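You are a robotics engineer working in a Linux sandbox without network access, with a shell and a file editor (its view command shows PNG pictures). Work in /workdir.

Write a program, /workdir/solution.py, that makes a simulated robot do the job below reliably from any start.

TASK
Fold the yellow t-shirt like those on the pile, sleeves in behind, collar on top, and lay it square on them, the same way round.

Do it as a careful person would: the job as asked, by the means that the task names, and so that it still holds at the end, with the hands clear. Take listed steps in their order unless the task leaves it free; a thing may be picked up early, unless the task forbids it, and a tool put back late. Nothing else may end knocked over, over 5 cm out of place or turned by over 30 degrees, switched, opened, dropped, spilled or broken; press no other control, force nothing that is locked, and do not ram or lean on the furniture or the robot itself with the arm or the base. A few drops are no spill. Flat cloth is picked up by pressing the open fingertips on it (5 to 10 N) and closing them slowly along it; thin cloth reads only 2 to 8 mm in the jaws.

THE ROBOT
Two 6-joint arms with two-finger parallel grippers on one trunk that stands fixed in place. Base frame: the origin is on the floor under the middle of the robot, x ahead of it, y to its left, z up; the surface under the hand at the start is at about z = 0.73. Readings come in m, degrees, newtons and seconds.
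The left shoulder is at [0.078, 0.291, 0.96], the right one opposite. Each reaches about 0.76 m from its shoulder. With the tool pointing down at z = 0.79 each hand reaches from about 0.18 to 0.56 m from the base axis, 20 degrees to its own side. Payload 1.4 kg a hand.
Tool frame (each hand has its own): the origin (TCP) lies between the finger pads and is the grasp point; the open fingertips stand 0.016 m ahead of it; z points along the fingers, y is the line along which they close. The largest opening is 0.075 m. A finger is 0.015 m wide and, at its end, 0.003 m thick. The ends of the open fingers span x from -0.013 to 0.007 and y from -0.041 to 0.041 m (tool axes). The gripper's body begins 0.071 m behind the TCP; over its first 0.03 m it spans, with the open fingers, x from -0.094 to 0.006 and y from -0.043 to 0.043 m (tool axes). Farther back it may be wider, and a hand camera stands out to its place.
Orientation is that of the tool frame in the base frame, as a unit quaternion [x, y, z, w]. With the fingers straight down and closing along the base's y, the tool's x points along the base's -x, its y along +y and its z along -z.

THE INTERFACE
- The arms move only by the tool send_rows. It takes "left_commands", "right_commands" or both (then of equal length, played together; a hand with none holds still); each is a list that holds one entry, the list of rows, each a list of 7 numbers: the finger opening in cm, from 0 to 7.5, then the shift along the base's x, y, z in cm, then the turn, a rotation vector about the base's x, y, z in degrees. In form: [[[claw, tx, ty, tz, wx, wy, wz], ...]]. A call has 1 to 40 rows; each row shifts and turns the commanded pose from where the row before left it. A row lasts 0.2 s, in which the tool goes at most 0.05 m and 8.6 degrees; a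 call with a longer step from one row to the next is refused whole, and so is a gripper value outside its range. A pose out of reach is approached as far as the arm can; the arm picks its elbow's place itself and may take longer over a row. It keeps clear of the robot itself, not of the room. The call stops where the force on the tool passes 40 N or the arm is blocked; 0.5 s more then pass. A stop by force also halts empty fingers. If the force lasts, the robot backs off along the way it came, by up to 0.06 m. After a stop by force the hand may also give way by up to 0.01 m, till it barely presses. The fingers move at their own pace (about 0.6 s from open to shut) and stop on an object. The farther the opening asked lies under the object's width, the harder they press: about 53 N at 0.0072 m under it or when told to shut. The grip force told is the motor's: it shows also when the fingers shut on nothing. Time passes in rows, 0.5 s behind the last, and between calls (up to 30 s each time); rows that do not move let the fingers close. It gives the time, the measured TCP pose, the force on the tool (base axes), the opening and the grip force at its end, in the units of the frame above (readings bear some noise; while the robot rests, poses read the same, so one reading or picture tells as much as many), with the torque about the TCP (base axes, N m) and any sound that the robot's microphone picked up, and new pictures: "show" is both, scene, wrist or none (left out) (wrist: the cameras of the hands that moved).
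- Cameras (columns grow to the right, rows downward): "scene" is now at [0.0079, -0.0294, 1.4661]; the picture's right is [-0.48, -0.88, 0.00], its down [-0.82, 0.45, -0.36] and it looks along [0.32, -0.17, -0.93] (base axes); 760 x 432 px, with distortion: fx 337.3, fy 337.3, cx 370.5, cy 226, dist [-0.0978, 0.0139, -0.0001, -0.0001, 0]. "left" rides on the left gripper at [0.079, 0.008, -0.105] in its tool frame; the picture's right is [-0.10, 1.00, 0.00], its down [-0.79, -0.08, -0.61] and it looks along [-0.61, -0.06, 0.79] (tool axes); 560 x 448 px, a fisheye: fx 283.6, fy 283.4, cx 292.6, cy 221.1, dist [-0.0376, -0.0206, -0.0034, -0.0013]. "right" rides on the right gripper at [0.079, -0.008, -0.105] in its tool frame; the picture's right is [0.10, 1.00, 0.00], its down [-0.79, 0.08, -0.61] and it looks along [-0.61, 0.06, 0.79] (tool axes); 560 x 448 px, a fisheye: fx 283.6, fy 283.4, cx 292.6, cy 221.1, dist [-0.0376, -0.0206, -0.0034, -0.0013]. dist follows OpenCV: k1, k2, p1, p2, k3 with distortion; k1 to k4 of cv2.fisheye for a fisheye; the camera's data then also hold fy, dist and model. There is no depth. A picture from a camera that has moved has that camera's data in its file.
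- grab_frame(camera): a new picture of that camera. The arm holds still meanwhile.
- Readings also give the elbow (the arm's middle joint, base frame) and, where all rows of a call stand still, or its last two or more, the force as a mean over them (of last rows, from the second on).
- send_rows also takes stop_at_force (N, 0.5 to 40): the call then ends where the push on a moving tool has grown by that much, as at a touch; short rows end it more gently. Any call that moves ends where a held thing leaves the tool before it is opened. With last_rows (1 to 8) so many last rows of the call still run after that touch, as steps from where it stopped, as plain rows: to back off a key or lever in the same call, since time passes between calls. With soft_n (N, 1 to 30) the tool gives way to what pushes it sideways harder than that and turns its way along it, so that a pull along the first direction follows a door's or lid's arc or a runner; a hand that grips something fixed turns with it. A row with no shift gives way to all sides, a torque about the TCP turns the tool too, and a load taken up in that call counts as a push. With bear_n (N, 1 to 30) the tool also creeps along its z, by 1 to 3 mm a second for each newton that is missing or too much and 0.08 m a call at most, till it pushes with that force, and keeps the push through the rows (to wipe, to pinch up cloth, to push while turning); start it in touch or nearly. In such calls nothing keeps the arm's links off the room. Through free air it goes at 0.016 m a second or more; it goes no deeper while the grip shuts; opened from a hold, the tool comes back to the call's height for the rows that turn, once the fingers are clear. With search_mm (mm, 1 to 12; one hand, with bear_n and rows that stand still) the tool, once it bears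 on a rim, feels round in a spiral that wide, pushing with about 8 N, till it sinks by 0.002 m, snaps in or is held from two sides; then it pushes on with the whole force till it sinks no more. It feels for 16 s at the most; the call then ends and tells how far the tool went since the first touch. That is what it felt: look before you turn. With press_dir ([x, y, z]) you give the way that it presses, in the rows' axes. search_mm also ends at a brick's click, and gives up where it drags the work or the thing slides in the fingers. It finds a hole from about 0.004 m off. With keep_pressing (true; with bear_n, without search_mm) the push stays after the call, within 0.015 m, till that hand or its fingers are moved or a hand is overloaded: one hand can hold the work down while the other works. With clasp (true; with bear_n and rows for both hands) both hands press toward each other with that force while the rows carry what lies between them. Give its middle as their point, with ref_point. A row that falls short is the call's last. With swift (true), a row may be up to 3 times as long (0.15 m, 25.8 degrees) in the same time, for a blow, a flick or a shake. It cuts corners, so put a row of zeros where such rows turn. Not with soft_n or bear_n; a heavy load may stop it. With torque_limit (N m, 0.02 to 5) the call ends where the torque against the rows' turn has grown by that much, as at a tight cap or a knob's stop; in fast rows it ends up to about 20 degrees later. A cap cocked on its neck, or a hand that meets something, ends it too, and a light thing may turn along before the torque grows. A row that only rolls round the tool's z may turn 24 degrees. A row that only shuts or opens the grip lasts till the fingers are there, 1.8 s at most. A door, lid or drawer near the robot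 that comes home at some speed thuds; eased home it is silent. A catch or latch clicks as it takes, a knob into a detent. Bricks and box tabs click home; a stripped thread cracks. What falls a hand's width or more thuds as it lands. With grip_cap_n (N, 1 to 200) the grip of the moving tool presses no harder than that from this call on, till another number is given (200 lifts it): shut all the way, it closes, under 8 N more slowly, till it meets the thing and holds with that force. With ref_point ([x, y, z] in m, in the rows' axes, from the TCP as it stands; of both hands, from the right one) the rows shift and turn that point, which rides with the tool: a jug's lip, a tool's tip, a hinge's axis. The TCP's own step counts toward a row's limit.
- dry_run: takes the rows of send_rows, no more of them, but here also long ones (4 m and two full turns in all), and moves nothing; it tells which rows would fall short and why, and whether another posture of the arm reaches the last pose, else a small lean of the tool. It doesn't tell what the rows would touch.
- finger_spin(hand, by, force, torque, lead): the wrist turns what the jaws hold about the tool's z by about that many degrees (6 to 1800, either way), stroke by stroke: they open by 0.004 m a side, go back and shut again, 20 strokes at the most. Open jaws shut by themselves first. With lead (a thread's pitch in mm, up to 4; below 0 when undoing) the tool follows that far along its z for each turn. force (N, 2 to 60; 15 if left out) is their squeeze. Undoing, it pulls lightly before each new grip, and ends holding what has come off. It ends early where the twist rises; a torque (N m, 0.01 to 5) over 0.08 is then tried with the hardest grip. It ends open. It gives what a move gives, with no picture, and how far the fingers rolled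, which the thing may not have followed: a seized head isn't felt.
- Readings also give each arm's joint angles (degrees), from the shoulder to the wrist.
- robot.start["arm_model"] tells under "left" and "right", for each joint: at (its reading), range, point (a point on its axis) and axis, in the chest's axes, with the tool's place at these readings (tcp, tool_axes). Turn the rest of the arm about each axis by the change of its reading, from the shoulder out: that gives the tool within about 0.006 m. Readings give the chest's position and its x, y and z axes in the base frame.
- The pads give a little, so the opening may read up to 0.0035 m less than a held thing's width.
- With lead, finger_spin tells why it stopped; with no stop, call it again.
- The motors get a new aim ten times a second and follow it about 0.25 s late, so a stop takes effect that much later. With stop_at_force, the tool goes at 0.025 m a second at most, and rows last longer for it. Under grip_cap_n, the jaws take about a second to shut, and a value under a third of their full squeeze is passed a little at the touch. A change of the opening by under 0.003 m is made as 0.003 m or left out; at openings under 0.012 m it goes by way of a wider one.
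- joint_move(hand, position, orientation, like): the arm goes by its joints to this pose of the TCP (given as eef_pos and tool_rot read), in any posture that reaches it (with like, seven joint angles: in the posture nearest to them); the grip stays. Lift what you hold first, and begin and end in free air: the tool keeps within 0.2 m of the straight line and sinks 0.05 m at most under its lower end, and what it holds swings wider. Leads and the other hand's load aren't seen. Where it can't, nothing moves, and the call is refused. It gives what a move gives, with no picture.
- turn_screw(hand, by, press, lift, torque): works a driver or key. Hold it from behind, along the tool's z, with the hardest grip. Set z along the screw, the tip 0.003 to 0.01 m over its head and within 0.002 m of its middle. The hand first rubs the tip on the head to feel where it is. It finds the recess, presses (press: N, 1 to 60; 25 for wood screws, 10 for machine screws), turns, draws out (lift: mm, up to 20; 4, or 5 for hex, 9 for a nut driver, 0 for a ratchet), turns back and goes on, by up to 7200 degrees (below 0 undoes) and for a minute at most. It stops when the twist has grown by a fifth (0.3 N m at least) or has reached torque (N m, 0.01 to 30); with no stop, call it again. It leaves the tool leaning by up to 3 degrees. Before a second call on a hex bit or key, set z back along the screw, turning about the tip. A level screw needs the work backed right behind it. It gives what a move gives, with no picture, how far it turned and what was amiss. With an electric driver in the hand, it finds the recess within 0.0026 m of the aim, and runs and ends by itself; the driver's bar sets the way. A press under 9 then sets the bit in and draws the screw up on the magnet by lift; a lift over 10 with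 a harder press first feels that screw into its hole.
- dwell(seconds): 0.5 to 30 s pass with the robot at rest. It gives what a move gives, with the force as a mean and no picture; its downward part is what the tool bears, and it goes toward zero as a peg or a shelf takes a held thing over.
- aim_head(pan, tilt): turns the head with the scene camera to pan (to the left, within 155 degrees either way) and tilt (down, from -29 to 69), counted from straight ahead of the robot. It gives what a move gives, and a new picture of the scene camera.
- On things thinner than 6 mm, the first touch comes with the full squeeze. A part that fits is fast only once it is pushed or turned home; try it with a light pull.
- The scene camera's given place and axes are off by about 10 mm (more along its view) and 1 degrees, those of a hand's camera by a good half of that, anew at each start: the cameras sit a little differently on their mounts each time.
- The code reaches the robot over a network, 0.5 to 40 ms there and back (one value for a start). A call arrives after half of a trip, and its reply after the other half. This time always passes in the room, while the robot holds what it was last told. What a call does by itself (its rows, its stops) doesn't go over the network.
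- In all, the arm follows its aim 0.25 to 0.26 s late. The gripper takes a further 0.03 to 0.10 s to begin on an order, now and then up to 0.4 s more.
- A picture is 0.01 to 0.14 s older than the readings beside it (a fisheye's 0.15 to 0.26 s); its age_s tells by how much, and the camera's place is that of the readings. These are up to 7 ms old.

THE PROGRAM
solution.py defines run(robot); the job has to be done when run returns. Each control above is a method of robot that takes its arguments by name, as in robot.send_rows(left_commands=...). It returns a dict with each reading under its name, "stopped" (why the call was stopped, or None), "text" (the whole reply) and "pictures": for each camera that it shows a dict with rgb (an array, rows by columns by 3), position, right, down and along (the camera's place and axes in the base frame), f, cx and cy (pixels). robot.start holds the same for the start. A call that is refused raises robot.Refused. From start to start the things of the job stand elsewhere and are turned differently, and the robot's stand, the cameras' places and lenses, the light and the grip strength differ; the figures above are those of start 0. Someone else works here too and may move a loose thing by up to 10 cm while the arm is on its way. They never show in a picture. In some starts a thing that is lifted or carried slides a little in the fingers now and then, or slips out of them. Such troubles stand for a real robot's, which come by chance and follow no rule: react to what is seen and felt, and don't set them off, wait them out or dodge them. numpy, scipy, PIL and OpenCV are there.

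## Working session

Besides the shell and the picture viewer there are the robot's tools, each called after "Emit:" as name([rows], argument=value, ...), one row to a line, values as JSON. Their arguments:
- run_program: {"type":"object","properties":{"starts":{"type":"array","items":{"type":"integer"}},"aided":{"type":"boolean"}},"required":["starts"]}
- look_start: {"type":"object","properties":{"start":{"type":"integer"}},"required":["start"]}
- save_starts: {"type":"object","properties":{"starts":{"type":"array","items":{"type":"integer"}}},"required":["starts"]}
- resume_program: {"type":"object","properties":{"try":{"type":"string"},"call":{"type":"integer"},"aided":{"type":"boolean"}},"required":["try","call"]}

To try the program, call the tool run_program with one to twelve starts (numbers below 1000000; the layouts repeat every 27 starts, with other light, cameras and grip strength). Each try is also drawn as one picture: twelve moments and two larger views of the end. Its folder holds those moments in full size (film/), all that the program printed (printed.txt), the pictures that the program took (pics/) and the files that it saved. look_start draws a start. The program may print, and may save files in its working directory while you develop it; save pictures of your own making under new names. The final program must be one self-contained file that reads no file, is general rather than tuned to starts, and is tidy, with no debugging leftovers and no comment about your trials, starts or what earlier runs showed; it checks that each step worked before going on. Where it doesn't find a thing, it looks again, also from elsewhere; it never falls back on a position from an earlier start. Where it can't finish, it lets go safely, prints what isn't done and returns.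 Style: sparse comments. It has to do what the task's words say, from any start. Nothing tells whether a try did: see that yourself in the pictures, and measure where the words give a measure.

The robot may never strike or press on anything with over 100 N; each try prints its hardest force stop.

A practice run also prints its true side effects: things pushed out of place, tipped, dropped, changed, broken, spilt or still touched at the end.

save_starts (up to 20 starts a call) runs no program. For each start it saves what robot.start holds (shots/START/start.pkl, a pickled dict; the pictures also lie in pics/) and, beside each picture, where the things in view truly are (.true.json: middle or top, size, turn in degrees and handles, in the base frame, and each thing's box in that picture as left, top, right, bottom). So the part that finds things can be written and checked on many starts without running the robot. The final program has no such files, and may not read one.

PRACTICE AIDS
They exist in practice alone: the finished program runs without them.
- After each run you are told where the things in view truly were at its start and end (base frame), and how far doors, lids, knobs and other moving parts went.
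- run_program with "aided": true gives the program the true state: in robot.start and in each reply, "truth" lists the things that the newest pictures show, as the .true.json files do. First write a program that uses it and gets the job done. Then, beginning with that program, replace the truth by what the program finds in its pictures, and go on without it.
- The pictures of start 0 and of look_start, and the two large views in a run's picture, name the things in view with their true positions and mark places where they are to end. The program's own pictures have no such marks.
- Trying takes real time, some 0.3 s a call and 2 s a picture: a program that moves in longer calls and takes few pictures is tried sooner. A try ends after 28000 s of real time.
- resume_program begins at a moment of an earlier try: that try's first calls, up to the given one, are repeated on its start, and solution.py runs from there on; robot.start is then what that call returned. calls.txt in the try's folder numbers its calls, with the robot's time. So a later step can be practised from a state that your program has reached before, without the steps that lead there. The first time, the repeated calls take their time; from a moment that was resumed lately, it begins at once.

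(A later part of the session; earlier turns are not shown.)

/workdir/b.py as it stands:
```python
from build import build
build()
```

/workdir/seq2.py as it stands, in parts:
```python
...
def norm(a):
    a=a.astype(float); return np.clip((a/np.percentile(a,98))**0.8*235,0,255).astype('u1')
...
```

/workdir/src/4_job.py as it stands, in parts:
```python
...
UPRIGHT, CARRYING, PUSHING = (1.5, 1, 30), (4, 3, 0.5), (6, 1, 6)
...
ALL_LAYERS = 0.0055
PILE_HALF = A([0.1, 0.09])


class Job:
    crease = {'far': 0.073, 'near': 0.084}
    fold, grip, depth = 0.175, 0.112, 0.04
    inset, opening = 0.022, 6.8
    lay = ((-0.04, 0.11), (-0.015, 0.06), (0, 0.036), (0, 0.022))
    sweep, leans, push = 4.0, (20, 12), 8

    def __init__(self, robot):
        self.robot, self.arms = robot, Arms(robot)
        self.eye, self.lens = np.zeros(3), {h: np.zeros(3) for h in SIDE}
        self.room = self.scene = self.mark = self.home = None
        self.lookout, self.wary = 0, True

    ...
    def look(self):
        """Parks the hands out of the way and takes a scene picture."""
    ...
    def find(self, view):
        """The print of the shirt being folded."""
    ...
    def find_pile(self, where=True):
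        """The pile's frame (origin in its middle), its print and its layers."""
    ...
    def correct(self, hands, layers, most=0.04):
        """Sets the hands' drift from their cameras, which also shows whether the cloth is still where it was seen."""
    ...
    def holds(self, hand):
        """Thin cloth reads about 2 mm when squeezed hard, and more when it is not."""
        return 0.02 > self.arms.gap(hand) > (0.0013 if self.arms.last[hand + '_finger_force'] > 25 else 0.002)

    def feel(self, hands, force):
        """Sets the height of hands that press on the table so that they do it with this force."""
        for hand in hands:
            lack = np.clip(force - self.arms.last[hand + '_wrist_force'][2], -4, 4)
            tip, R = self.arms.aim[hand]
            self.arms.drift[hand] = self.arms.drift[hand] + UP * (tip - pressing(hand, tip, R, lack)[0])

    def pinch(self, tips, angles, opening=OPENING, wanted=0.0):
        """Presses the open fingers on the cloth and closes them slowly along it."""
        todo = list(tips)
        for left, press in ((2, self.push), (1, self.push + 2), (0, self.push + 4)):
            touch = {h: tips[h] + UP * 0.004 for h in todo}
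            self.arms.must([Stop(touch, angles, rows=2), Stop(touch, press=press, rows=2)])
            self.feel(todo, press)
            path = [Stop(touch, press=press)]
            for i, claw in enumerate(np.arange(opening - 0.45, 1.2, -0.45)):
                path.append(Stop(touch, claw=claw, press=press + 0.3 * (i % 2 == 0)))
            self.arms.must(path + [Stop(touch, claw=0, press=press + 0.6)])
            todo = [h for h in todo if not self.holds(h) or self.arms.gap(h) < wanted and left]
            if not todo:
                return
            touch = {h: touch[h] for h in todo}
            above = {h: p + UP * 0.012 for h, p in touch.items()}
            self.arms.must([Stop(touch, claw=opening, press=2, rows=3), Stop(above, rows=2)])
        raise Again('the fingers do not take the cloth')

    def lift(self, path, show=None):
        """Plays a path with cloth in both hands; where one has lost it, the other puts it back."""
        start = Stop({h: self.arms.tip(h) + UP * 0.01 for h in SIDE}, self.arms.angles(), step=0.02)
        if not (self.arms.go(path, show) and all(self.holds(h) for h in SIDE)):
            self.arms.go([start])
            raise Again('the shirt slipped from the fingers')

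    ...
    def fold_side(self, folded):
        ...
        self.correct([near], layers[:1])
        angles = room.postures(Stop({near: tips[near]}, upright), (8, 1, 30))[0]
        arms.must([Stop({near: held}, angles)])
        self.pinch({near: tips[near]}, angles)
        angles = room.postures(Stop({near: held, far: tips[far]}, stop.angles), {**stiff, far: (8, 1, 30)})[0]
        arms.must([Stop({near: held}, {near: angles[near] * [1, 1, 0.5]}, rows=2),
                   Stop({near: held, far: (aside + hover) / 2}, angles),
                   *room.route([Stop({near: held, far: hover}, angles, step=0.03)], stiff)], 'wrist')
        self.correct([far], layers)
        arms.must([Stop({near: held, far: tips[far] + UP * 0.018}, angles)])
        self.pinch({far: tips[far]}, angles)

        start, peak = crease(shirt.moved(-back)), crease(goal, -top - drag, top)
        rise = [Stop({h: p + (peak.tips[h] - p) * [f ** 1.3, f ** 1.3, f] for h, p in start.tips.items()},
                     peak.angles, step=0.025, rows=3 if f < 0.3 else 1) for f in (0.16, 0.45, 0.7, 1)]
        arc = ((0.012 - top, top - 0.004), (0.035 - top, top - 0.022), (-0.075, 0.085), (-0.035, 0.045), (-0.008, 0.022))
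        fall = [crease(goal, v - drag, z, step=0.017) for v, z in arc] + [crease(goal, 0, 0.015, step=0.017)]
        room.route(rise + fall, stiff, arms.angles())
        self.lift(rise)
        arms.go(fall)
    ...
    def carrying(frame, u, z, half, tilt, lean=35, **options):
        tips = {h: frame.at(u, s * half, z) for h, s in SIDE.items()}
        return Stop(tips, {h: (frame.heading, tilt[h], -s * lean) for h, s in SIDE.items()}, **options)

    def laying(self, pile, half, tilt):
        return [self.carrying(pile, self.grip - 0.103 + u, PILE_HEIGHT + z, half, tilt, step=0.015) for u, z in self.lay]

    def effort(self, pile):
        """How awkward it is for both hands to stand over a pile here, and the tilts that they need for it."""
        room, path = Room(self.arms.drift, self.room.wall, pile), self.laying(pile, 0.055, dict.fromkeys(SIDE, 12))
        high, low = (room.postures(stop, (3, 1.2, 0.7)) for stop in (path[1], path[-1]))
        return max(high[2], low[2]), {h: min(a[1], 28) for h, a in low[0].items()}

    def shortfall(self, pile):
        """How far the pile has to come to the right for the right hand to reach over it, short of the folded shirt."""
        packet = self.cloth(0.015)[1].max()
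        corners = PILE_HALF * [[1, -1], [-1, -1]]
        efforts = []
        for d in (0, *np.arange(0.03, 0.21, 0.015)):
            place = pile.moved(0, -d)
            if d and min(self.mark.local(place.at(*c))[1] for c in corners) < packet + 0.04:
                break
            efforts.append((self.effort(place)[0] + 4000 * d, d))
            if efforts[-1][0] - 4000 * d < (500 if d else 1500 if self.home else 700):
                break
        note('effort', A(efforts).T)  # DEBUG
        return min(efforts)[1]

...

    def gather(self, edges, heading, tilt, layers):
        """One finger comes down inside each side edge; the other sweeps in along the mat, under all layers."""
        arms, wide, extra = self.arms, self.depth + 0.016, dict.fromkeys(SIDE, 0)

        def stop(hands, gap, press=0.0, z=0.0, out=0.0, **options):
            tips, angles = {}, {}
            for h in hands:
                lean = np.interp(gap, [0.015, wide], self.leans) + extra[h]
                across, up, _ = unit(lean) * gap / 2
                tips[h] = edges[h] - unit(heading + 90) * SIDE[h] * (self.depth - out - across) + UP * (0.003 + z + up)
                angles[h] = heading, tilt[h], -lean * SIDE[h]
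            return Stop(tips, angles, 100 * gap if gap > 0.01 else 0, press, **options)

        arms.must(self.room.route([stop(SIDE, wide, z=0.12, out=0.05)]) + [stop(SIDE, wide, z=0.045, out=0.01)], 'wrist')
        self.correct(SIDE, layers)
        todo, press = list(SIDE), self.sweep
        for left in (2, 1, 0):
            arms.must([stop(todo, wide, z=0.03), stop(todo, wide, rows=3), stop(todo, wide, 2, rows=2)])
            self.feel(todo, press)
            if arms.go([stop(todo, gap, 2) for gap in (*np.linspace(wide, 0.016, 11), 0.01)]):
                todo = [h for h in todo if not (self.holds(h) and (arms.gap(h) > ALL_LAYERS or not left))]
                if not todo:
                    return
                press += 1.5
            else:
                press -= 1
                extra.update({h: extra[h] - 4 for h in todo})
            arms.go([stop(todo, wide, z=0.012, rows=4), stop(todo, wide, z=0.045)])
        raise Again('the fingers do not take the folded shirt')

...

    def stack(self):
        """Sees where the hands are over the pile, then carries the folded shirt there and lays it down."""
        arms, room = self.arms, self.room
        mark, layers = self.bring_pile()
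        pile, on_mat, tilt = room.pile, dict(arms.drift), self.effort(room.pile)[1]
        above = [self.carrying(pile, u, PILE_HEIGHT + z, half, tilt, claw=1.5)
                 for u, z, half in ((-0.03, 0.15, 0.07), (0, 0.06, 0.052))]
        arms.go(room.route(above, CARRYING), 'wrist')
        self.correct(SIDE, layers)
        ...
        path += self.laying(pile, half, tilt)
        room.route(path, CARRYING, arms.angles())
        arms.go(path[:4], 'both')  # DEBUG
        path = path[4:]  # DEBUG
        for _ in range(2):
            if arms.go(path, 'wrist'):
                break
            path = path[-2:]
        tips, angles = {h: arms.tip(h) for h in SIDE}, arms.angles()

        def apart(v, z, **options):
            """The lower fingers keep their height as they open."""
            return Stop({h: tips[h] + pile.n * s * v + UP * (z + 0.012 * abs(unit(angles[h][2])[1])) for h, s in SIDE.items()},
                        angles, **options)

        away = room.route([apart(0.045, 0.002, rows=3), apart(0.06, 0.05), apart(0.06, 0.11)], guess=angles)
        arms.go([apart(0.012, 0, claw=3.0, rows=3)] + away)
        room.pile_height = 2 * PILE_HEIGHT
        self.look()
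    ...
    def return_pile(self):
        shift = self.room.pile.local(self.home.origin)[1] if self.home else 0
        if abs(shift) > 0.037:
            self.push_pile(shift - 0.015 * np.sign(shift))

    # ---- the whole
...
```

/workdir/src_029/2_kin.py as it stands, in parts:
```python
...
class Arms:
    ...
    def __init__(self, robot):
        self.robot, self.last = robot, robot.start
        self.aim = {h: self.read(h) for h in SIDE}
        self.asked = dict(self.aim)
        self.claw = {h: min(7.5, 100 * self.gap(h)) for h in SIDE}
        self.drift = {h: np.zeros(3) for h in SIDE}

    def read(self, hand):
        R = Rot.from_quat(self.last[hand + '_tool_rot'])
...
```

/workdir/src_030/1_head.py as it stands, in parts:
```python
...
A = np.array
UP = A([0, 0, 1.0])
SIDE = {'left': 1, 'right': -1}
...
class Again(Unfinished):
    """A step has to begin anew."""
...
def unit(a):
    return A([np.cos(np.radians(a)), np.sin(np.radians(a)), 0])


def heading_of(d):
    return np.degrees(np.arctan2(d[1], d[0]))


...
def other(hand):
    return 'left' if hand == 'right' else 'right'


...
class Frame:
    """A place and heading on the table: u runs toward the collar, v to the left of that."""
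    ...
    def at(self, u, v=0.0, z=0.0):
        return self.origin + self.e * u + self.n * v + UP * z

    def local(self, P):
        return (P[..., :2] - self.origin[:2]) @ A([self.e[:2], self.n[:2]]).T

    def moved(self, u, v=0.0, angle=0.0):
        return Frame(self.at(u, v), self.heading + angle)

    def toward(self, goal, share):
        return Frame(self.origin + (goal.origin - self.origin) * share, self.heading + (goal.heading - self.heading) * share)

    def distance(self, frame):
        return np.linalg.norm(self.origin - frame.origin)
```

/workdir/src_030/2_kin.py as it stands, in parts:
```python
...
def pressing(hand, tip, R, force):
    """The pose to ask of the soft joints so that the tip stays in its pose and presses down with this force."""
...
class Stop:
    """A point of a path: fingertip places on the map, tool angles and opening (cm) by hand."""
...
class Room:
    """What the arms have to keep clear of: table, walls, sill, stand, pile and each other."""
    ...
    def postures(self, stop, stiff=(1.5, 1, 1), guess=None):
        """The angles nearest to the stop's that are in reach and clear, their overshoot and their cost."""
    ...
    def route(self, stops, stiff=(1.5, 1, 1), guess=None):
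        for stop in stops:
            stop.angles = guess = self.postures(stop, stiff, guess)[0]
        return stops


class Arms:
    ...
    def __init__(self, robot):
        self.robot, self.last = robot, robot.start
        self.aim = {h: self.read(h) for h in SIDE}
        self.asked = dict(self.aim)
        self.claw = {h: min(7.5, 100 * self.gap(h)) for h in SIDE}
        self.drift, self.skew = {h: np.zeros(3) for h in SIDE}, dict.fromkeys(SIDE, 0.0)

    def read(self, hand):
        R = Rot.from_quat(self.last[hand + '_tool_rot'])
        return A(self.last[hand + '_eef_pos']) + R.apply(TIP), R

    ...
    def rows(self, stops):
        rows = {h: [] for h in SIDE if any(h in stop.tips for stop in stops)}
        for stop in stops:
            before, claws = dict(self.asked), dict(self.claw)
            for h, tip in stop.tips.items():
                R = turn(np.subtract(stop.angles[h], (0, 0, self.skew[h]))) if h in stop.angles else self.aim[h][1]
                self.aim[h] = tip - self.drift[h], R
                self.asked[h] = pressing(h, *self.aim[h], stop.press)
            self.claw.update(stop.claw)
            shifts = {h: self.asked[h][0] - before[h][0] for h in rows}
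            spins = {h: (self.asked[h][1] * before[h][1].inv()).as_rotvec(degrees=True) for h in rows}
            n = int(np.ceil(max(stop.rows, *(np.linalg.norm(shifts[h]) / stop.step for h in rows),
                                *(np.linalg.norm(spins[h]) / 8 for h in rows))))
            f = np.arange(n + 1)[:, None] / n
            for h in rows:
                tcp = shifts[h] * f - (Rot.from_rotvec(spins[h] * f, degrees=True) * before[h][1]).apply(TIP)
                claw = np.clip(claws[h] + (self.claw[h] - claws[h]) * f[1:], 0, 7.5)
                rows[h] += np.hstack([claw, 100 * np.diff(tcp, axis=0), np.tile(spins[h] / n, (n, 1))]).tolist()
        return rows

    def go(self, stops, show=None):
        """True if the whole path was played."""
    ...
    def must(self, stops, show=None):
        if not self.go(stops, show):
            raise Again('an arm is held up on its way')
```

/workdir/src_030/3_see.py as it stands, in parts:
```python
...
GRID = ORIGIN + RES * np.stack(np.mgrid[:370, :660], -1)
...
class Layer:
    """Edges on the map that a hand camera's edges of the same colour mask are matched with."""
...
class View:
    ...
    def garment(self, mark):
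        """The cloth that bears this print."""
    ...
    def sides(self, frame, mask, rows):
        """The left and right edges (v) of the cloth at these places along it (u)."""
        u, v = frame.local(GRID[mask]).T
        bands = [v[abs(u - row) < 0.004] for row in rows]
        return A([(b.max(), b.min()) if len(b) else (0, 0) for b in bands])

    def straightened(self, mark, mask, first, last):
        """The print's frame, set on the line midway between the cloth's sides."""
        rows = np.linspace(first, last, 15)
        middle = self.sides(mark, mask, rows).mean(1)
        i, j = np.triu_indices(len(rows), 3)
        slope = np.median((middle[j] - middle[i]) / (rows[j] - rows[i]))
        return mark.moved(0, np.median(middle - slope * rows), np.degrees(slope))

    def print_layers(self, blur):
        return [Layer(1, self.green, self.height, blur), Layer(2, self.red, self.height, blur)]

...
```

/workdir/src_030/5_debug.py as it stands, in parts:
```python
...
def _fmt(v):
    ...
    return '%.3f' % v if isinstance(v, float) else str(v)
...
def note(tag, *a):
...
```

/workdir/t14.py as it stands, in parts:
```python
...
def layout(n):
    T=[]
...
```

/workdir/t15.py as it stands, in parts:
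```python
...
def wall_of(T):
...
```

```bash
cd /workdir && cp -r src src_031 && python3 - <<'E'
import re
def sub(f,a,b,n=1):
    t=open(f).read(); assert t.count(a)>=1,(f,a); open(f,'w').write(t.replace(a,b) if n==0 else t.replace(a,b,n))
K,J='src/2_kin.py','src/4_job.py'
sub(K,'''        self.drift, self.skew = {h: np.zeros(3) for h in SIDE}, dict.fromkeys(SIDE, 0.0)
''','''        self.drift = {h: np.zeros(3) for h in SIDE}
        self.skew, self.lack = dict.fromkeys(SIDE, 0.0), dict.fromkeys(SIDE, 0.0)
''')
sub(K,'''                self.asked[h] = pressing(h, *self.aim[h], stop.press)
''','''                self.lack[h] *= stop.press > 0
                self.asked[h] = pressing(h, *self.aim[h], stop.press + self.lack[h])
''')
sub(K,'''        if not self.go(stops, show):
            raise Again('an arm is held up on its way')
''','''        if not self.go(stops, show):
            if self.last['stopped'] or max(np.linalg.norm(self.tip(h) - p) for h, p in stops[-1].tips.items()) > 0.014:
                raise Again('an arm is held up on its way')

    def feel(self, hands, force):
        """Takes the table's height from hands that press on it, and the force that they lack."""
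        for hand in hands:
            tip, R = self.aim[hand]
            high, give = self.read(hand)[0][2] - tip[2], tip[2] - pressing(hand, tip, R, 1)[0][2]
            self.drift[hand] = self.drift[hand] - UP * high
            self.lack[hand] = np.clip(force - self.last[hand + '_wrist_force'][2] + high / give, -4, 4)
''')
t=open(J).read()
a=t.index('    def feel('); b=t.index('    def pinch(')
open(J,'w').write(t[:a]+t[b:])
sub(J,'self.feel(','self.arms.feel(',0)
sub(J,'            self.arms.feel(todo, press)\n            if arms.go','            arms.feel(todo, press)\n            if arms.go')
sub(J,"crease = {'far': 0.073, 'near': 0.084}","crease = {'far': 0.077, 'near': 0.092}")
sub(J,"lay = ((-0.04, 0.11), (-0.015, 0.06), (0, 0.036), (0, 0.022))","lay = ((-0.04, 0.11), (-0.02, 0.068), (0.002, 0.042), (0, 0.022))")
sub(J,'''        self.correct([far], layers)
        arms.must([Stop({near: held, far: tips[far] + UP * 0.018}, angles)])
''','''        self.correct([far], layers)
        angles = room.postures(Stop({near: held, far: tips[far]}, angles), {**stiff, far: (8, 1, 30)})[0]
        arms.must([Stop({near: held, far: tips[far] + UP * 0.018}, angles)])
''')
sub('src/1_head.py','''    def toward(self, goal, share):''','''    def swung(self, v, angle):
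        """The frame after moving sideways along an arc."""
        return self.moved(0, 0, angle / 2).moved(0, v, angle / 2)

    def toward(self, goal, share):''')
t=open(J).read()
a=t.index('    def shortfall('); b=t.index('    def gather(')
t=t[:a]+'''    def pushing(self, pile, side, gap, z, **options):
        """The left hand's open fingers beside a pile, and what that posture costs."""
        stop = Stop({'left': pile.at(0, side * (PILE_HALF[1] + gap), z)}, {'left': (pile.heading + 90 * side, -12, 0)}, 7.5, **options)
        stop.angles, _, cost = Room(self.arms.drift, self.room.wall, pile).postures(stop, PUSHING)
        return stop, cost

    def shortfall(self, pile):
        """How far the pile has to come to the right, and to turn, for the right hand to reach over it."""
        packet, turned = self.cloth(0.015)[1].max(), pile.heading - (self.home or pile).heading
        best = self.effort(pile)[0] - (700 if self.home else 250), 0, 0
        note('effort', best)  # DEBUG
        for d in np.arange(0.03, 0.2, 0.015):
            for angle in np.arange(0, min(350 * d, 23 + turned), 5):
                place, cost = pile.swung(-d, -angle), 4000 * d + 4 * angle
                gap = min(self.mark.local(place.at(u, -PILE_HALF[1]))[1] for u in (-PILE_HALF[0], 0.03)) - packet
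                if cost < best[0] and gap > 0.035:
                    best = min(best, (cost + self.effort(place)[0] + 0.2 * self.pushing(place, 1, 0, 0.01)[1], d, angle))
        note('effort', best)  # DEBUG
        return -best[1], -best[2]

    def push_pile(self, shift, angle, layers=None):
        """Slides the pile sideways by its foot, with both fingertips of the left hand."""
        arms, pile, side = self.arms, self.room.pile, -np.sign(shift)

        def stop(share, gap, z, **options):
            return self.pushing(pile.swung(shift * share, angle * share), side, gap, z, **options)[0]

        arms.must([stop(0, 0.045, 0.15), stop(0, 0.04, 0.06)], layers and 'wrist')
        if layers:
            self.correct(['left'], layers)
        self.home = self.home or pile
        low = 0.01 - np.clip(arms.read('left')[0][2] - arms.aim['left'][0][2], -0.012, 0.008)
        arms.go([stop(0, 0.03, low, step=0.02)] + [stop(share, -0.005, low, step=0.012) for share in (0, 0.33, 0.66, 1)])
        arms.go([stop(1, 0.025, 0.02, step=0.02), stop(1, 0.04, 0.15)])
        self.room.pile = pile.swung(shift, angle)
        self.look()

    def bring_pile(self):
        """Gives the pile's print and layers, once it lies within both hands' reach."""
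        for left in (2, 1, 0):
            self.room.pile, mark, layers = self.find_pile()
            shift, angle = self.shortfall(self.room.pile) if left else (0, 0)
            note('pile', self.room.pile.origin, self.room.pile.heading, shift, angle)  # DEBUG
            if not shift:
                return mark, layers
            self.push_pile(shift, angle, layers)

'''+t[b:]
a=t.index('    def gather('); b=t.index('    def stack(')
t=t[:a]+'''    def gather(self, packet, half, tilt, layers):
        """One finger comes down inside each side edge; the other sweeps in along the mat, under all layers."""
        arms, lean = self.arms, dict.fromkeys(SIDE, 0)
        inner = dict.fromkeys(SIDE, np.clip(self.inner, half - 0.054, half - 0.038))

        def stop(hands, share=1.0, press=0.0, z=0.0, out=0.0, **options):
            tips, angles, claw = {}, {}, {}
            for h in hands:
                gap = np.interp(share, [0, 1], [0.016, min(0.075, half - inner[h] + 0.018)]) if share >= 0 else 0.01
                slant = np.interp(share, [0, 1], (12, 20)) + lean[h]
                across, up, _ = unit(slant) * gap / 2
                tips[h] = packet.at(0, SIDE[h] * (inner[h] + out + across), 0.003 + z + up)
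                angles[h], claw[h] = (packet.heading, tilt[h], -slant * SIDE[h]), 100 * gap * (share >= 0)
            return Stop(tips, angles, claw, press, **options)

        arms.must(self.room.route([stop(SIDE, z=0.12, out=0.05)]) + [stop(SIDE, z=0.045, out=0.01)], 'wrist')
        self.correct(SIDE, layers)
        todo, press = list(SIDE), self.sweep
        for left in (2, 1, 0):
            arms.must([stop(todo, z=0.03), stop(todo, rows=3), stop(todo, press=2, rows=2)])
            arms.feel(todo, press)
            swept = arms.go([stop(todo, share, 2) for share in (*np.linspace(1, 0, 12), -1)])
            if swept:
                todo = [h for h in todo if not (self.holds(h) and (arms.gap(h) > ALL_LAYERS or not left))]
                if not todo:
                    return inner
            arms.go([stop(todo, 0.5, z=0.006, rows=3), stop(todo, z=0.02, out=0.004, rows=2), stop(todo, z=0.045)])
            press += 1 if swept else -1
            for h in todo:
                inner[h] -= 0.011 * swept
                lean[h] -= 4 * (not swept)
            if swept and len(todo) == 1:
                held = other(todo[0])
                arms.go([Stop({held: arms.tip(held) + UP * 0.002}, {held: (packet.heading, tilt[held], -30 * SIDE[held])})])
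        raise Again('the fingers do not take the folded shirt')

    def take_packet(self, tilt):
        """Lifts the folded shirt by both sides; gives the frame between the grips, half their distance and the tilts."""
        view, low = self.view(0.02), self.view(0.012)
        mark = self.find(view)
        mask = low.garment(mark)
        packet = low.straightened(mark, mask, -0.045, 0.06)
        u, v = packet.local(GRID[mask]).T
        packet = packet.moved((u[abs(v) < 0.06].min() + u.max()) / 2 - 0.1 + self.grip)
        note('packet', packet.origin, packet.heading, low.sides(packet, mask, [-0.055, -0.03, 0, 0.03, 0.06]), np.ptp(u))  # DEBUG
        left, right = np.median(low.sides(packet, mask, [-0.01, 0, 0.01]), 0)
        packet, half = packet.moved(0, (left + right) / 2), (left - right) / 2
        over = self.carrying(packet, 0, 0.05, half, tilt, 12)
        tilt = {h: a[1] for h, a in self.room.postures(over, (30, 1, 30))[0].items()}
        inner = self.gather(packet, half, tilt, view.print_layers(0.003) + [Layer(0, mask, low.height, 0.006)])
        packet, half = packet.moved(0, (inner['left'] - inner['right']) / 2), sum(inner.values()) / 2 + 0.004
        back = min(-0.03, self.room.wall - 0.17 - packet.origin[0])
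        rise = [self.carrying(packet, back * 0.3, 0.04, half, tilt, 30, rows=3),
                self.carrying(packet, back * 0.7, 0.1, half, tilt, step=0.025),
                self.carrying(packet, back, 0.17, half, tilt, step=0.025)]
        self.lift(self.room.route(rise, CARRYING), 'both')
        return packet, back, half, tilt

'''+t[b:]
t=t.replace("fold, grip, depth = 0.175, 0.112, 0.04","fold, grip, inner = 0.175, 0.112, 0.044")
t=t.replace('''        tips, angles = {h: arms.tip(h) for h in SIDE}, arms.angles()

        def apart''','''        angles = arms.angles()
        tips = {h: arms.tip(h) + UP * np.clip(2 * (arms.read(h)[0] - arms.aim[h][0])[2] - 0.006, 0, 0.02) for h in SIDE}

        def apart''')
t=t.replace('''        shift = self.room.pile.local(self.home.origin)[1] if self.home else 0
        if abs(shift) > 0.037:
            self.push_pile(shift - 0.015 * np.sign(shift))
''','''        """Slides the pile back along the arc that leads to its old place."""
        pile, home = self.room.pile, self.home
        if home and pile.distance(home) > 0.037:
            shift, turned = pile.distance(home) - 0.015, home.heading - pile.heading
            angle = np.clip(2 * (heading_of(pile.local(home.origin)) - 90), turned - 12, turned + 12)
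            self.push_pile(shift, np.clip(angle, -250 * shift, 250 * shift))
''')
open(J,'w').write(t)
E
python3 b.py && python3 fake.py 14 3 | cut -c1-150 | tail -14
cat > t19.py <<'E'
from t15 import *
import sys,time
class J(Job):
    def __init__(s,w): s.arms=type('a',(),{'drift':{'left':np.array([0.018,0.014,0]),'right':np.array([0.018,-0.014,0])}}); s.room=Room(s.arms.drift,w,Frame((0,0),0)); s.home=None; s.mark=Frame((0.4,0),0)
    def cloth(s,h): return np.array([[0],[0.09]])
S.note=lambda *a:None
def f(n):
    p,s,T=layout(n); P=Frame(p[0]['centre'],p[0]['yaw']+90); out='%2d (%.3f %.3f) %3d w%.3f'%(n,*P.origin[:2],P.heading,wall_of(T))
    t=time.time(); j=J(wall_of(T)); j.mark=Frame((0.35,min(0,P.origin[1]-0.29)),0); d,an=j.shortfall(P); q=P.swung(d,an); e,tilt=j.effort(q); j.room.pile=q
    a=j.room.route(j.laying(q,0.05,tilt),CARRYING)
    out+=' e%6d d %.3f %3d e%4d '%(j.effort(P)[0],d,an,e)+' '.join(S._fmt({h:(v-[q.heading,0,0]).round().astype(int) for h,v in b.angles.items()}) for b in (a[0],a[-1]))
    if d:
        for X,side in ((P,1),(q,1),(q,-1),(P,-1)):
            st,c=j.pushing(X,side,0,0.01); out+=' %s'%S._fmt((st.angles['left']-[X.heading+90*side,0,0]).round().astype(int))
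    return out+' %.1fs'%(time.time()-t)
print(*Pool(2).map(f,range(27)),sep='\n')
E
python3 t19.py
```

```text
  #lens l[0.0,0.0,0.0] r[0.0,0.0,0.0]
  #side 1 right [0.195,-0.061,0.73] 2.127 [0.185,0.0,0.73] 0.000 n0.044 f0.333 0
  #beyond 0.000
  #side -1 left [0.212,0.025,0.73] -1.152 [0.196,0.01,0.73] -1.152 n0.041 f0.330 0.015
  #beyond 0.000
  #strip [0.4,0.01,0.73] -0.525 [[0.081,-0.083],[0.086,-0.087],[0.092,-0.092],[0.093,-0.095],[0.094,-0.092]]
  #half 0.126 0.055 0.130
  #length 0.215
  #effort (np.float64(-216.38773737583512), 0, 0)
  #effort (np.float64(-216.38773737583512), 0, 0)
  #pile [0.369,0.35,0.73] 4.529 0 0
  #packet [0.326,0.01,0.73] 1.055 [[0.093,-0.093],[0.091,-0.093],[0.096,-0.096],[0.098,-0.098],[0.101,-0.097]] 0.217
  #pile print 0.000 0.000
  #top [-0.041,-0.011] 4.210
 0 (0.483 0.358)  16 w0.642 e  1201 d -0.030 -10 e 419 l[0,21,-35] r[0,28,49] l[0,22,-35] r[-1,30,60] [0,-12,0] [2,-12,-4] [-8,-40,4] [3,28,14] 7.9s
 1 (0.499 0.364) -27 w0.743 e   222 d 0.000   0 e 222 l[0,18,-22] r[0,14,61] l[0,18,-24] r[0,14,63] 0.7s
 2 (0.348 0.448)   7 w0.692 e  1041 d -0.045 -15 e  60 l[0,12,-11] r[4,7,56] l[0,12,-14] r[0,14,52] [0,-4,0] [0,-6,0] [0,-12,0] [0,-12,0] 2.5s
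 3 (0.376 0.347)   5 w0.642 e    36 d 0.000   0 e  36 l[0,12,-31] r[0,16,43] l[0,12,-31] r[0,16,47] 0.4s
 4 (0.351 0.290)   8 w0.642 e     0 d 0.000   0 e   0 l[0,12,-35] r[0,12,35] l[0,12,-35] r[0,12,35] 0.1s
 5 (0.356 0.284) -13 w0.693 e     0 d 0.000   0 e   0 l[0,12,-35] r[0,12,35] l[0,12,-35] r[0,12,35] 0.1s
 6 (0.408 0.450)   6 w0.643 e 24160 d -0.060 -20 e  83 l[0,12,-16] r[0,14,53] l[0,12,-21] r[0,15,55] [0,-6,0] [0,-10,0] [0,-12,0] [0,-12,0] 3.4s
 7 (0.512 0.317) -14 w0.742 e   154 d 0.000   0 e 154 l[0,20,-35] r[0,17,51] l[0,20,-35] r[0,17,55] 0.4s
 8 (0.388 0.383)  23 w0.642 e   619 d -0.045 -15 e  76 l[0,12,-35] r[0,18,44] l[0,12,-34] r[0,18,51] [0,-10,0] [0,-9,0] [0,-12,0] [0,-7,0] 1.3s
 9 (0.529 0.250)  16 w0.692 e   406 d 0.000   0 e 406 l[0,12,-35] r[0,29,46] l[0,12,-35] r[-2,33,54] 0.6s
10 (0.394 0.407)  -6 w0.642 e   182 d 0.000   0 e 182 l[0,12,-12] r[0,18,57] l[0,12,-14] r[0,19,63] 0.3s
11 (0.422 0.313)  15 w0.692 e   128 d 0.000   0 e 128 l[0,12,-35] r[0,21,43] l[0,12,-35] r[0,22,53] 0.3s
12 (0.414 0.509) -20 w0.642 e160924 d -0.105   0 e  88 l[0,12,-10] r[3,7,58] l[0,12,-16] r[0,13,56] [0,-4,0] [0,-11,0] [0,-12,0] [1,-21,0] 16.4s
13 (0.394 0.434) -31 w0.692 e   288 d 0.000   0 e 288 l[1,12,1] r[0,9,73] l[0,13,-11] r[0,9,74] 0.6s
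14 (0.381 0.391) -25 w0.692 e    48 d 0.000   0 e  48 l[-1,10,-19] r[2,3,53] l[0,12,-23] r[0,12,49] 0.4s
15 (0.364 0.475)   2 w0.742 e 28507 d -0.060 -15 e  92 l[-1,9,-9] r[4,5,60] l[0,12,-12] r[0,14,56] [0,-4,0] [0,-8,0] [0,-12,0] [0,-12,0] 3.7s
16 (0.321 0.321)   8 w0.692 e     0 d 0.000   0 e   0 l[0,12,-35] r[0,12,35] l[0,12,-35] r[0,12,35] 0.1s
17 (0.493 0.470) -10 w0.742 e177059 d -0.105 -10 e 118 l[0,13,-26] r[0,15,56] l[0,13,-30] r[0,15,58] [0,4,0] [0,-12,0] [0,-12,0] [0,-12,0] 17.4s
18 (0.346 0.380)  16 w0.693 e   173 d 0.000   0 e 173 l[0,12,-21] r[0,22,47] l[0,12,-19] r[0,23,57] 0.4s
19 (0.468 0.353)   6 w0.642 e   404 d 0.000   0 e 404 l[0,16,-32] r[0,28,52] l[0,16,-32] r[-1,29,66] 0.7s
20 (0.316 0.335)  11 w0.642 e    10 d 0.000   0 e  10 l[0,9,-34] r[0,13,36] l[0,9,-33] r[0,13,40] 0.3s
21 (0.376 0.265)  27 w0.642 e    43 d 0.000   0 e  43 l[0,12,-35] r[0,18,35] l[0,12,-35] r[0,18,44] 0.3s
22 (0.511 0.274)  32 w0.742 e  1094 d -0.060 -20 e 197 l[0,12,-35] r[0,25,40] l[0,12,-35] r[0,26,52] [0,-12,0] [0,-12,0] [0,6,2] [0,18,1] 1.1s
23 (0.396 0.335)  -2 w0.642 e    15 d 0.000   0 e  15 l[0,12,-35] r[0,14,41] l[0,12,-35] r[0,14,44] 0.3s
24 (0.551 0.469)   2 w0.692 e389318 d -0.195 -20 e 500 l[0,28,-35] r[0,14,44] l[1,31,-2] r[0,14,46] [3,-3,-10] [-3,28,-12] [0,-12,0] [1,19,16] 34.4s
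25 (0.331 0.464) -12 w0.642 e  3414 d -0.030   0 e 232 l[-1,9,-2] r[5,-4,80] l[0,12,-5] r[0,5,68] [0,-5,0] [0,-6,0] [0,-12,0] [0,-12,0] 4.8s
26 (0.273 0.429)   7 w0.642 e   517 d 0.000   0 e 517 l[0,4,-2] r[3,2,78] l[0,4,-2] r[0,6,75] 3.2s
```

```bash
cd /workdir && python3 - <<'E'
J='src/4_job.py'; t=open(J).read()
t=t.replace('''            for angle in np.arange(0, min(350 * d, 23 + turned), 5):
                place, cost = pile.swung(-d, -angle), 4000 * d + 4 * angle
                gap = min(self.mark.local(place.at(u, -PILE_HALF[1]))[1] for u in (-PILE_HALF[0], 0.03)) - packet
                if cost < best[0] and gap > 0.035:
''','''            for angle in np.arange(0, min(350 * d, 37 + turned), 5):
                place, cost = pile.swung(-d, -angle), 4000 * d + 4 * angle + 100 * (d > NEAR_HOME)
                gap = min(self.mark.local(place.at(u, -PILE_HALF[1]))[1] for u in (-PILE_HALF[0], 0.03)) - packet
                if cost < best[0] and gap > 0.035 and place.distance(Frame((0.06, -0.3), 0)) < 0.82:
''')
t=t.replace("pile.distance(home) > 0.037","pile.distance(home) > NEAR_HOME").replace("PILE_HALF = A([0.1, 0.09])\n","PILE_HALF = A([0.1, 0.09])\nNEAR_HOME = 0.034\n")
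t=t.replace("(700 if self.home else 250)","(600 if self.home else 200)")
open(J,'w').write(t)
E
python3 b.py && python3 t19.py | grep -v 'd 0.000   0 e *[0-9]\{1,2\} '
```

```text
 0 (0.483 0.358)  16 w0.642 e  1201 d -0.030 -10 e 419 l[0,21,-35] r[0,28,49] l[0,22,-35] r[-1,30,60] [0,-12,0] [2,-12,-4] [-8,-40,4] [3,28,14] 8.3s
 1 (0.499 0.364) -27 w0.743 e   222 d 0.000   0 e 222 l[0,18,-22] r[0,14,61] l[0,18,-24] r[0,14,63] 0.7s
 2 (0.348 0.448)   7 w0.692 e  1041 d -0.030 -10 e 141 l[0,12,-7] r[2,12,58] l[0,12,-9] r[0,17,59] [0,-4,0] [0,-5,0] [0,-12,0] [0,-12,0] 2.1s
 6 (0.408 0.450)   6 w0.643 e 24160 d -0.060 -20 e  83 l[0,12,-16] r[0,14,53] l[0,12,-21] r[0,15,55] [0,-6,0] [0,-10,0] [0,-12,0] [0,-12,0] 3.8s
 7 (0.512 0.317) -14 w0.742 e   154 d 0.000   0 e 154 l[0,20,-35] r[0,17,51] l[0,20,-35] r[0,17,55] 0.4s
 8 (0.388 0.383)  23 w0.642 e   619 d -0.030 -10 e 176 l[0,12,-31] r[0,22,47] l[0,12,-29] r[0,23,57] [0,-10,0] [0,-9,0] [0,-12,0] [0,-7,0] 0.9s
 9 (0.529 0.250)  16 w0.692 e   406 d 0.000   0 e 406 l[0,12,-35] r[0,29,46] l[0,12,-35] r[-2,33,54] 0.8s
10 (0.394 0.407)  -6 w0.642 e   182 d 0.000   0 e 182 l[0,12,-12] r[0,18,57] l[0,12,-14] r[0,19,63] 0.4s
11 (0.422 0.313)  15 w0.692 e   128 d 0.000   0 e 128 l[0,12,-35] r[0,21,43] l[0,12,-35] r[0,22,53] 0.3s
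12 (0.414 0.509) -20 w0.642 e160924 d -0.105   0 e  88 l[0,12,-10] r[3,7,58] l[0,12,-16] r[0,13,56] [0,-4,0] [0,-11,0] [0,-12,0] [1,-21,0] 5.5s
13 (0.394 0.434) -31 w0.692 e   288 d 0.000   0 e 288 l[1,12,1] r[0,9,73] l[0,13,-11] r[0,9,74] 0.7s
15 (0.364 0.475)   2 w0.742 e 28507 d -0.060 -15 e  92 l[-1,9,-9] r[4,5,60] l[0,12,-12] r[0,14,56] [0,-4,0] [0,-8,0] [0,-12,0] [0,-12,0] 3.8s
17 (0.493 0.470) -10 w0.742 e177059 d -0.105 -10 e 118 l[0,13,-26] r[0,15,56] l[0,13,-30] r[0,15,58] [0,4,0] [0,-12,0] [0,-12,0] [0,-12,0] 5.9s
18 (0.346 0.380)  16 w0.693 e   173 d 0.000   0 e 173 l[0,12,-21] r[0,22,47] l[0,12,-19] r[0,23,57] 0.4s
19 (0.468 0.353)   6 w0.642 e   404 d 0.000   0 e 404 l[0,16,-32] r[0,28,52] l[0,16,-32] r[-1,29,66] 0.8s
22 (0.511 0.274)  32 w0.742 e  1094 d -0.060 -20 e 197 l[0,12,-35] r[0,25,40] l[0,12,-35] r[0,26,52] [0,-12,0] [0,-12,0] [0,6,2] [0,18,1] 1.3s
24 (0.551 0.469)   2 w0.692 e389318 d -0.195 -25 e 517 l[0,28,-35] r[0,13,43] l[0,30,-1] r[0,13,43] [3,-3,-10] [-2,29,-10] [0,-12,0] [1,19,16] 19.7s
25 (0.331 0.464) -12 w0.642 e  3414 d -0.030   0 e 232 l[-1,9,-2] r[5,-4,80] l[0,12,-5] r[0,5,68] [0,-5,0] [0,-6,0] [0,-12,0] [0,-12,0] 3.7s
26 (0.273 0.429)   7 w0.642 e   517 d 0.000   0 e 517 l[0,4,-2] r[3,2,78] l[0,4,-2] r[0,6,75] 2.6s
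```

```bash
cd /workdir && cat > t20.py <<'E'
exec(open('t19.py').read().split('def f(n)')[0])
p,s,T=layout(24); P=Frame(p[0]['centre'],p[0]['yaw']+90); j=J(wall_of(T))
def g(x):
    d,an=x; q=P.swung(-d,-an); e,tilt=j.effort(q); j.room.pile=q; a=j.room.route(j.laying(q,0.05,tilt),CARRYING)
    return '%.3f %d (%.3f %.3f) e%d push %d '%(d,an,*q.origin[:2],e,j.pushing(q,1,0,0.01)[1])+' '.join(S._fmt({h:(v-[q.heading,0,0]).round().astype(int) for h,v in b.angles.items()}) for b in (a[0],a[1],a[-1]))
print(*Pool(2).map(g,[(d,a) for d in (0.12,0.15,0.18) for a in (5,15,25,35)]),sep='\n')
E
python3 t20.py
```

```text
0.120 5 (0.550 0.349) e5271 push 4852 l[0,28,-33] r[0,29,69] l[0,28,-34] r[-3,33,77] l[1,31,-33] r[-7,41,75]
0.120 15 (0.539 0.350) e1070 push 4658 l[0,28,-30] r[0,28,62] l[1,30,-26] r[0,28,66] l[3,35,-30] r[-2,32,76]
0.120 25 (0.529 0.351) e994 push 4361 l[0,28,-28] r[0,18,63] l[0,29,-10] r[0,18,64] l[0,31,12] r[0,18,70]
0.120 35 (0.519 0.353) e957 push 4152 l[0,29,-25] r[0,13,63] l[0,29,-7] r[0,13,62] l[0,30,12] r[0,13,63]
0.150 5 (0.550 0.319) e820 push 5067 l[0,28,-35] r[0,28,57] l[0,28,-35] r[0,29,62] l[0,30,-29] r[-2,33,72]
0.150 15 (0.537 0.320) e601 push 4456 l[0,28,-35] r[0,20,55] l[0,29,-30] r[0,20,57] l[1,32,-1] r[0,21,63]
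0.150 25 (0.524 0.322) e731 push 3761 l[0,28,-35] r[0,15,54] l[0,29,-14] r[0,15,54] l[0,30,8] r[0,15,55]
0.150 35 (0.511 0.324) e744 push 3112 l[0,28,-30] r[0,13,53] l[0,30,-13] r[0,13,51] l[0,30,5] r[0,13,51]
0.180 5 (0.549 0.289) e528 push 4852 l[0,28,-35] r[0,25,51] l[0,28,-35] r[0,25,55] l[0,30,-31] r[-1,26,62]
0.180 15 (0.534 0.290) e522 push 4215 l[0,28,-35] r[0,17,49] l[0,28,-33] r[0,17,50] l[2,33,-30] r[0,18,53]
0.180 25 (0.518 0.292) e576 push 3192 l[0,28,-35] r[0,14,46] l[2,31,-30] r[0,14,46] l[0,30,3] r[0,14,46]
0.180 35 (0.503 0.296) e1066 push 2271 l[0,28,-35] r[0,12,45] l[1,30,-18] r[0,12,43] l[0,30,-1] r[0,12,42]
```

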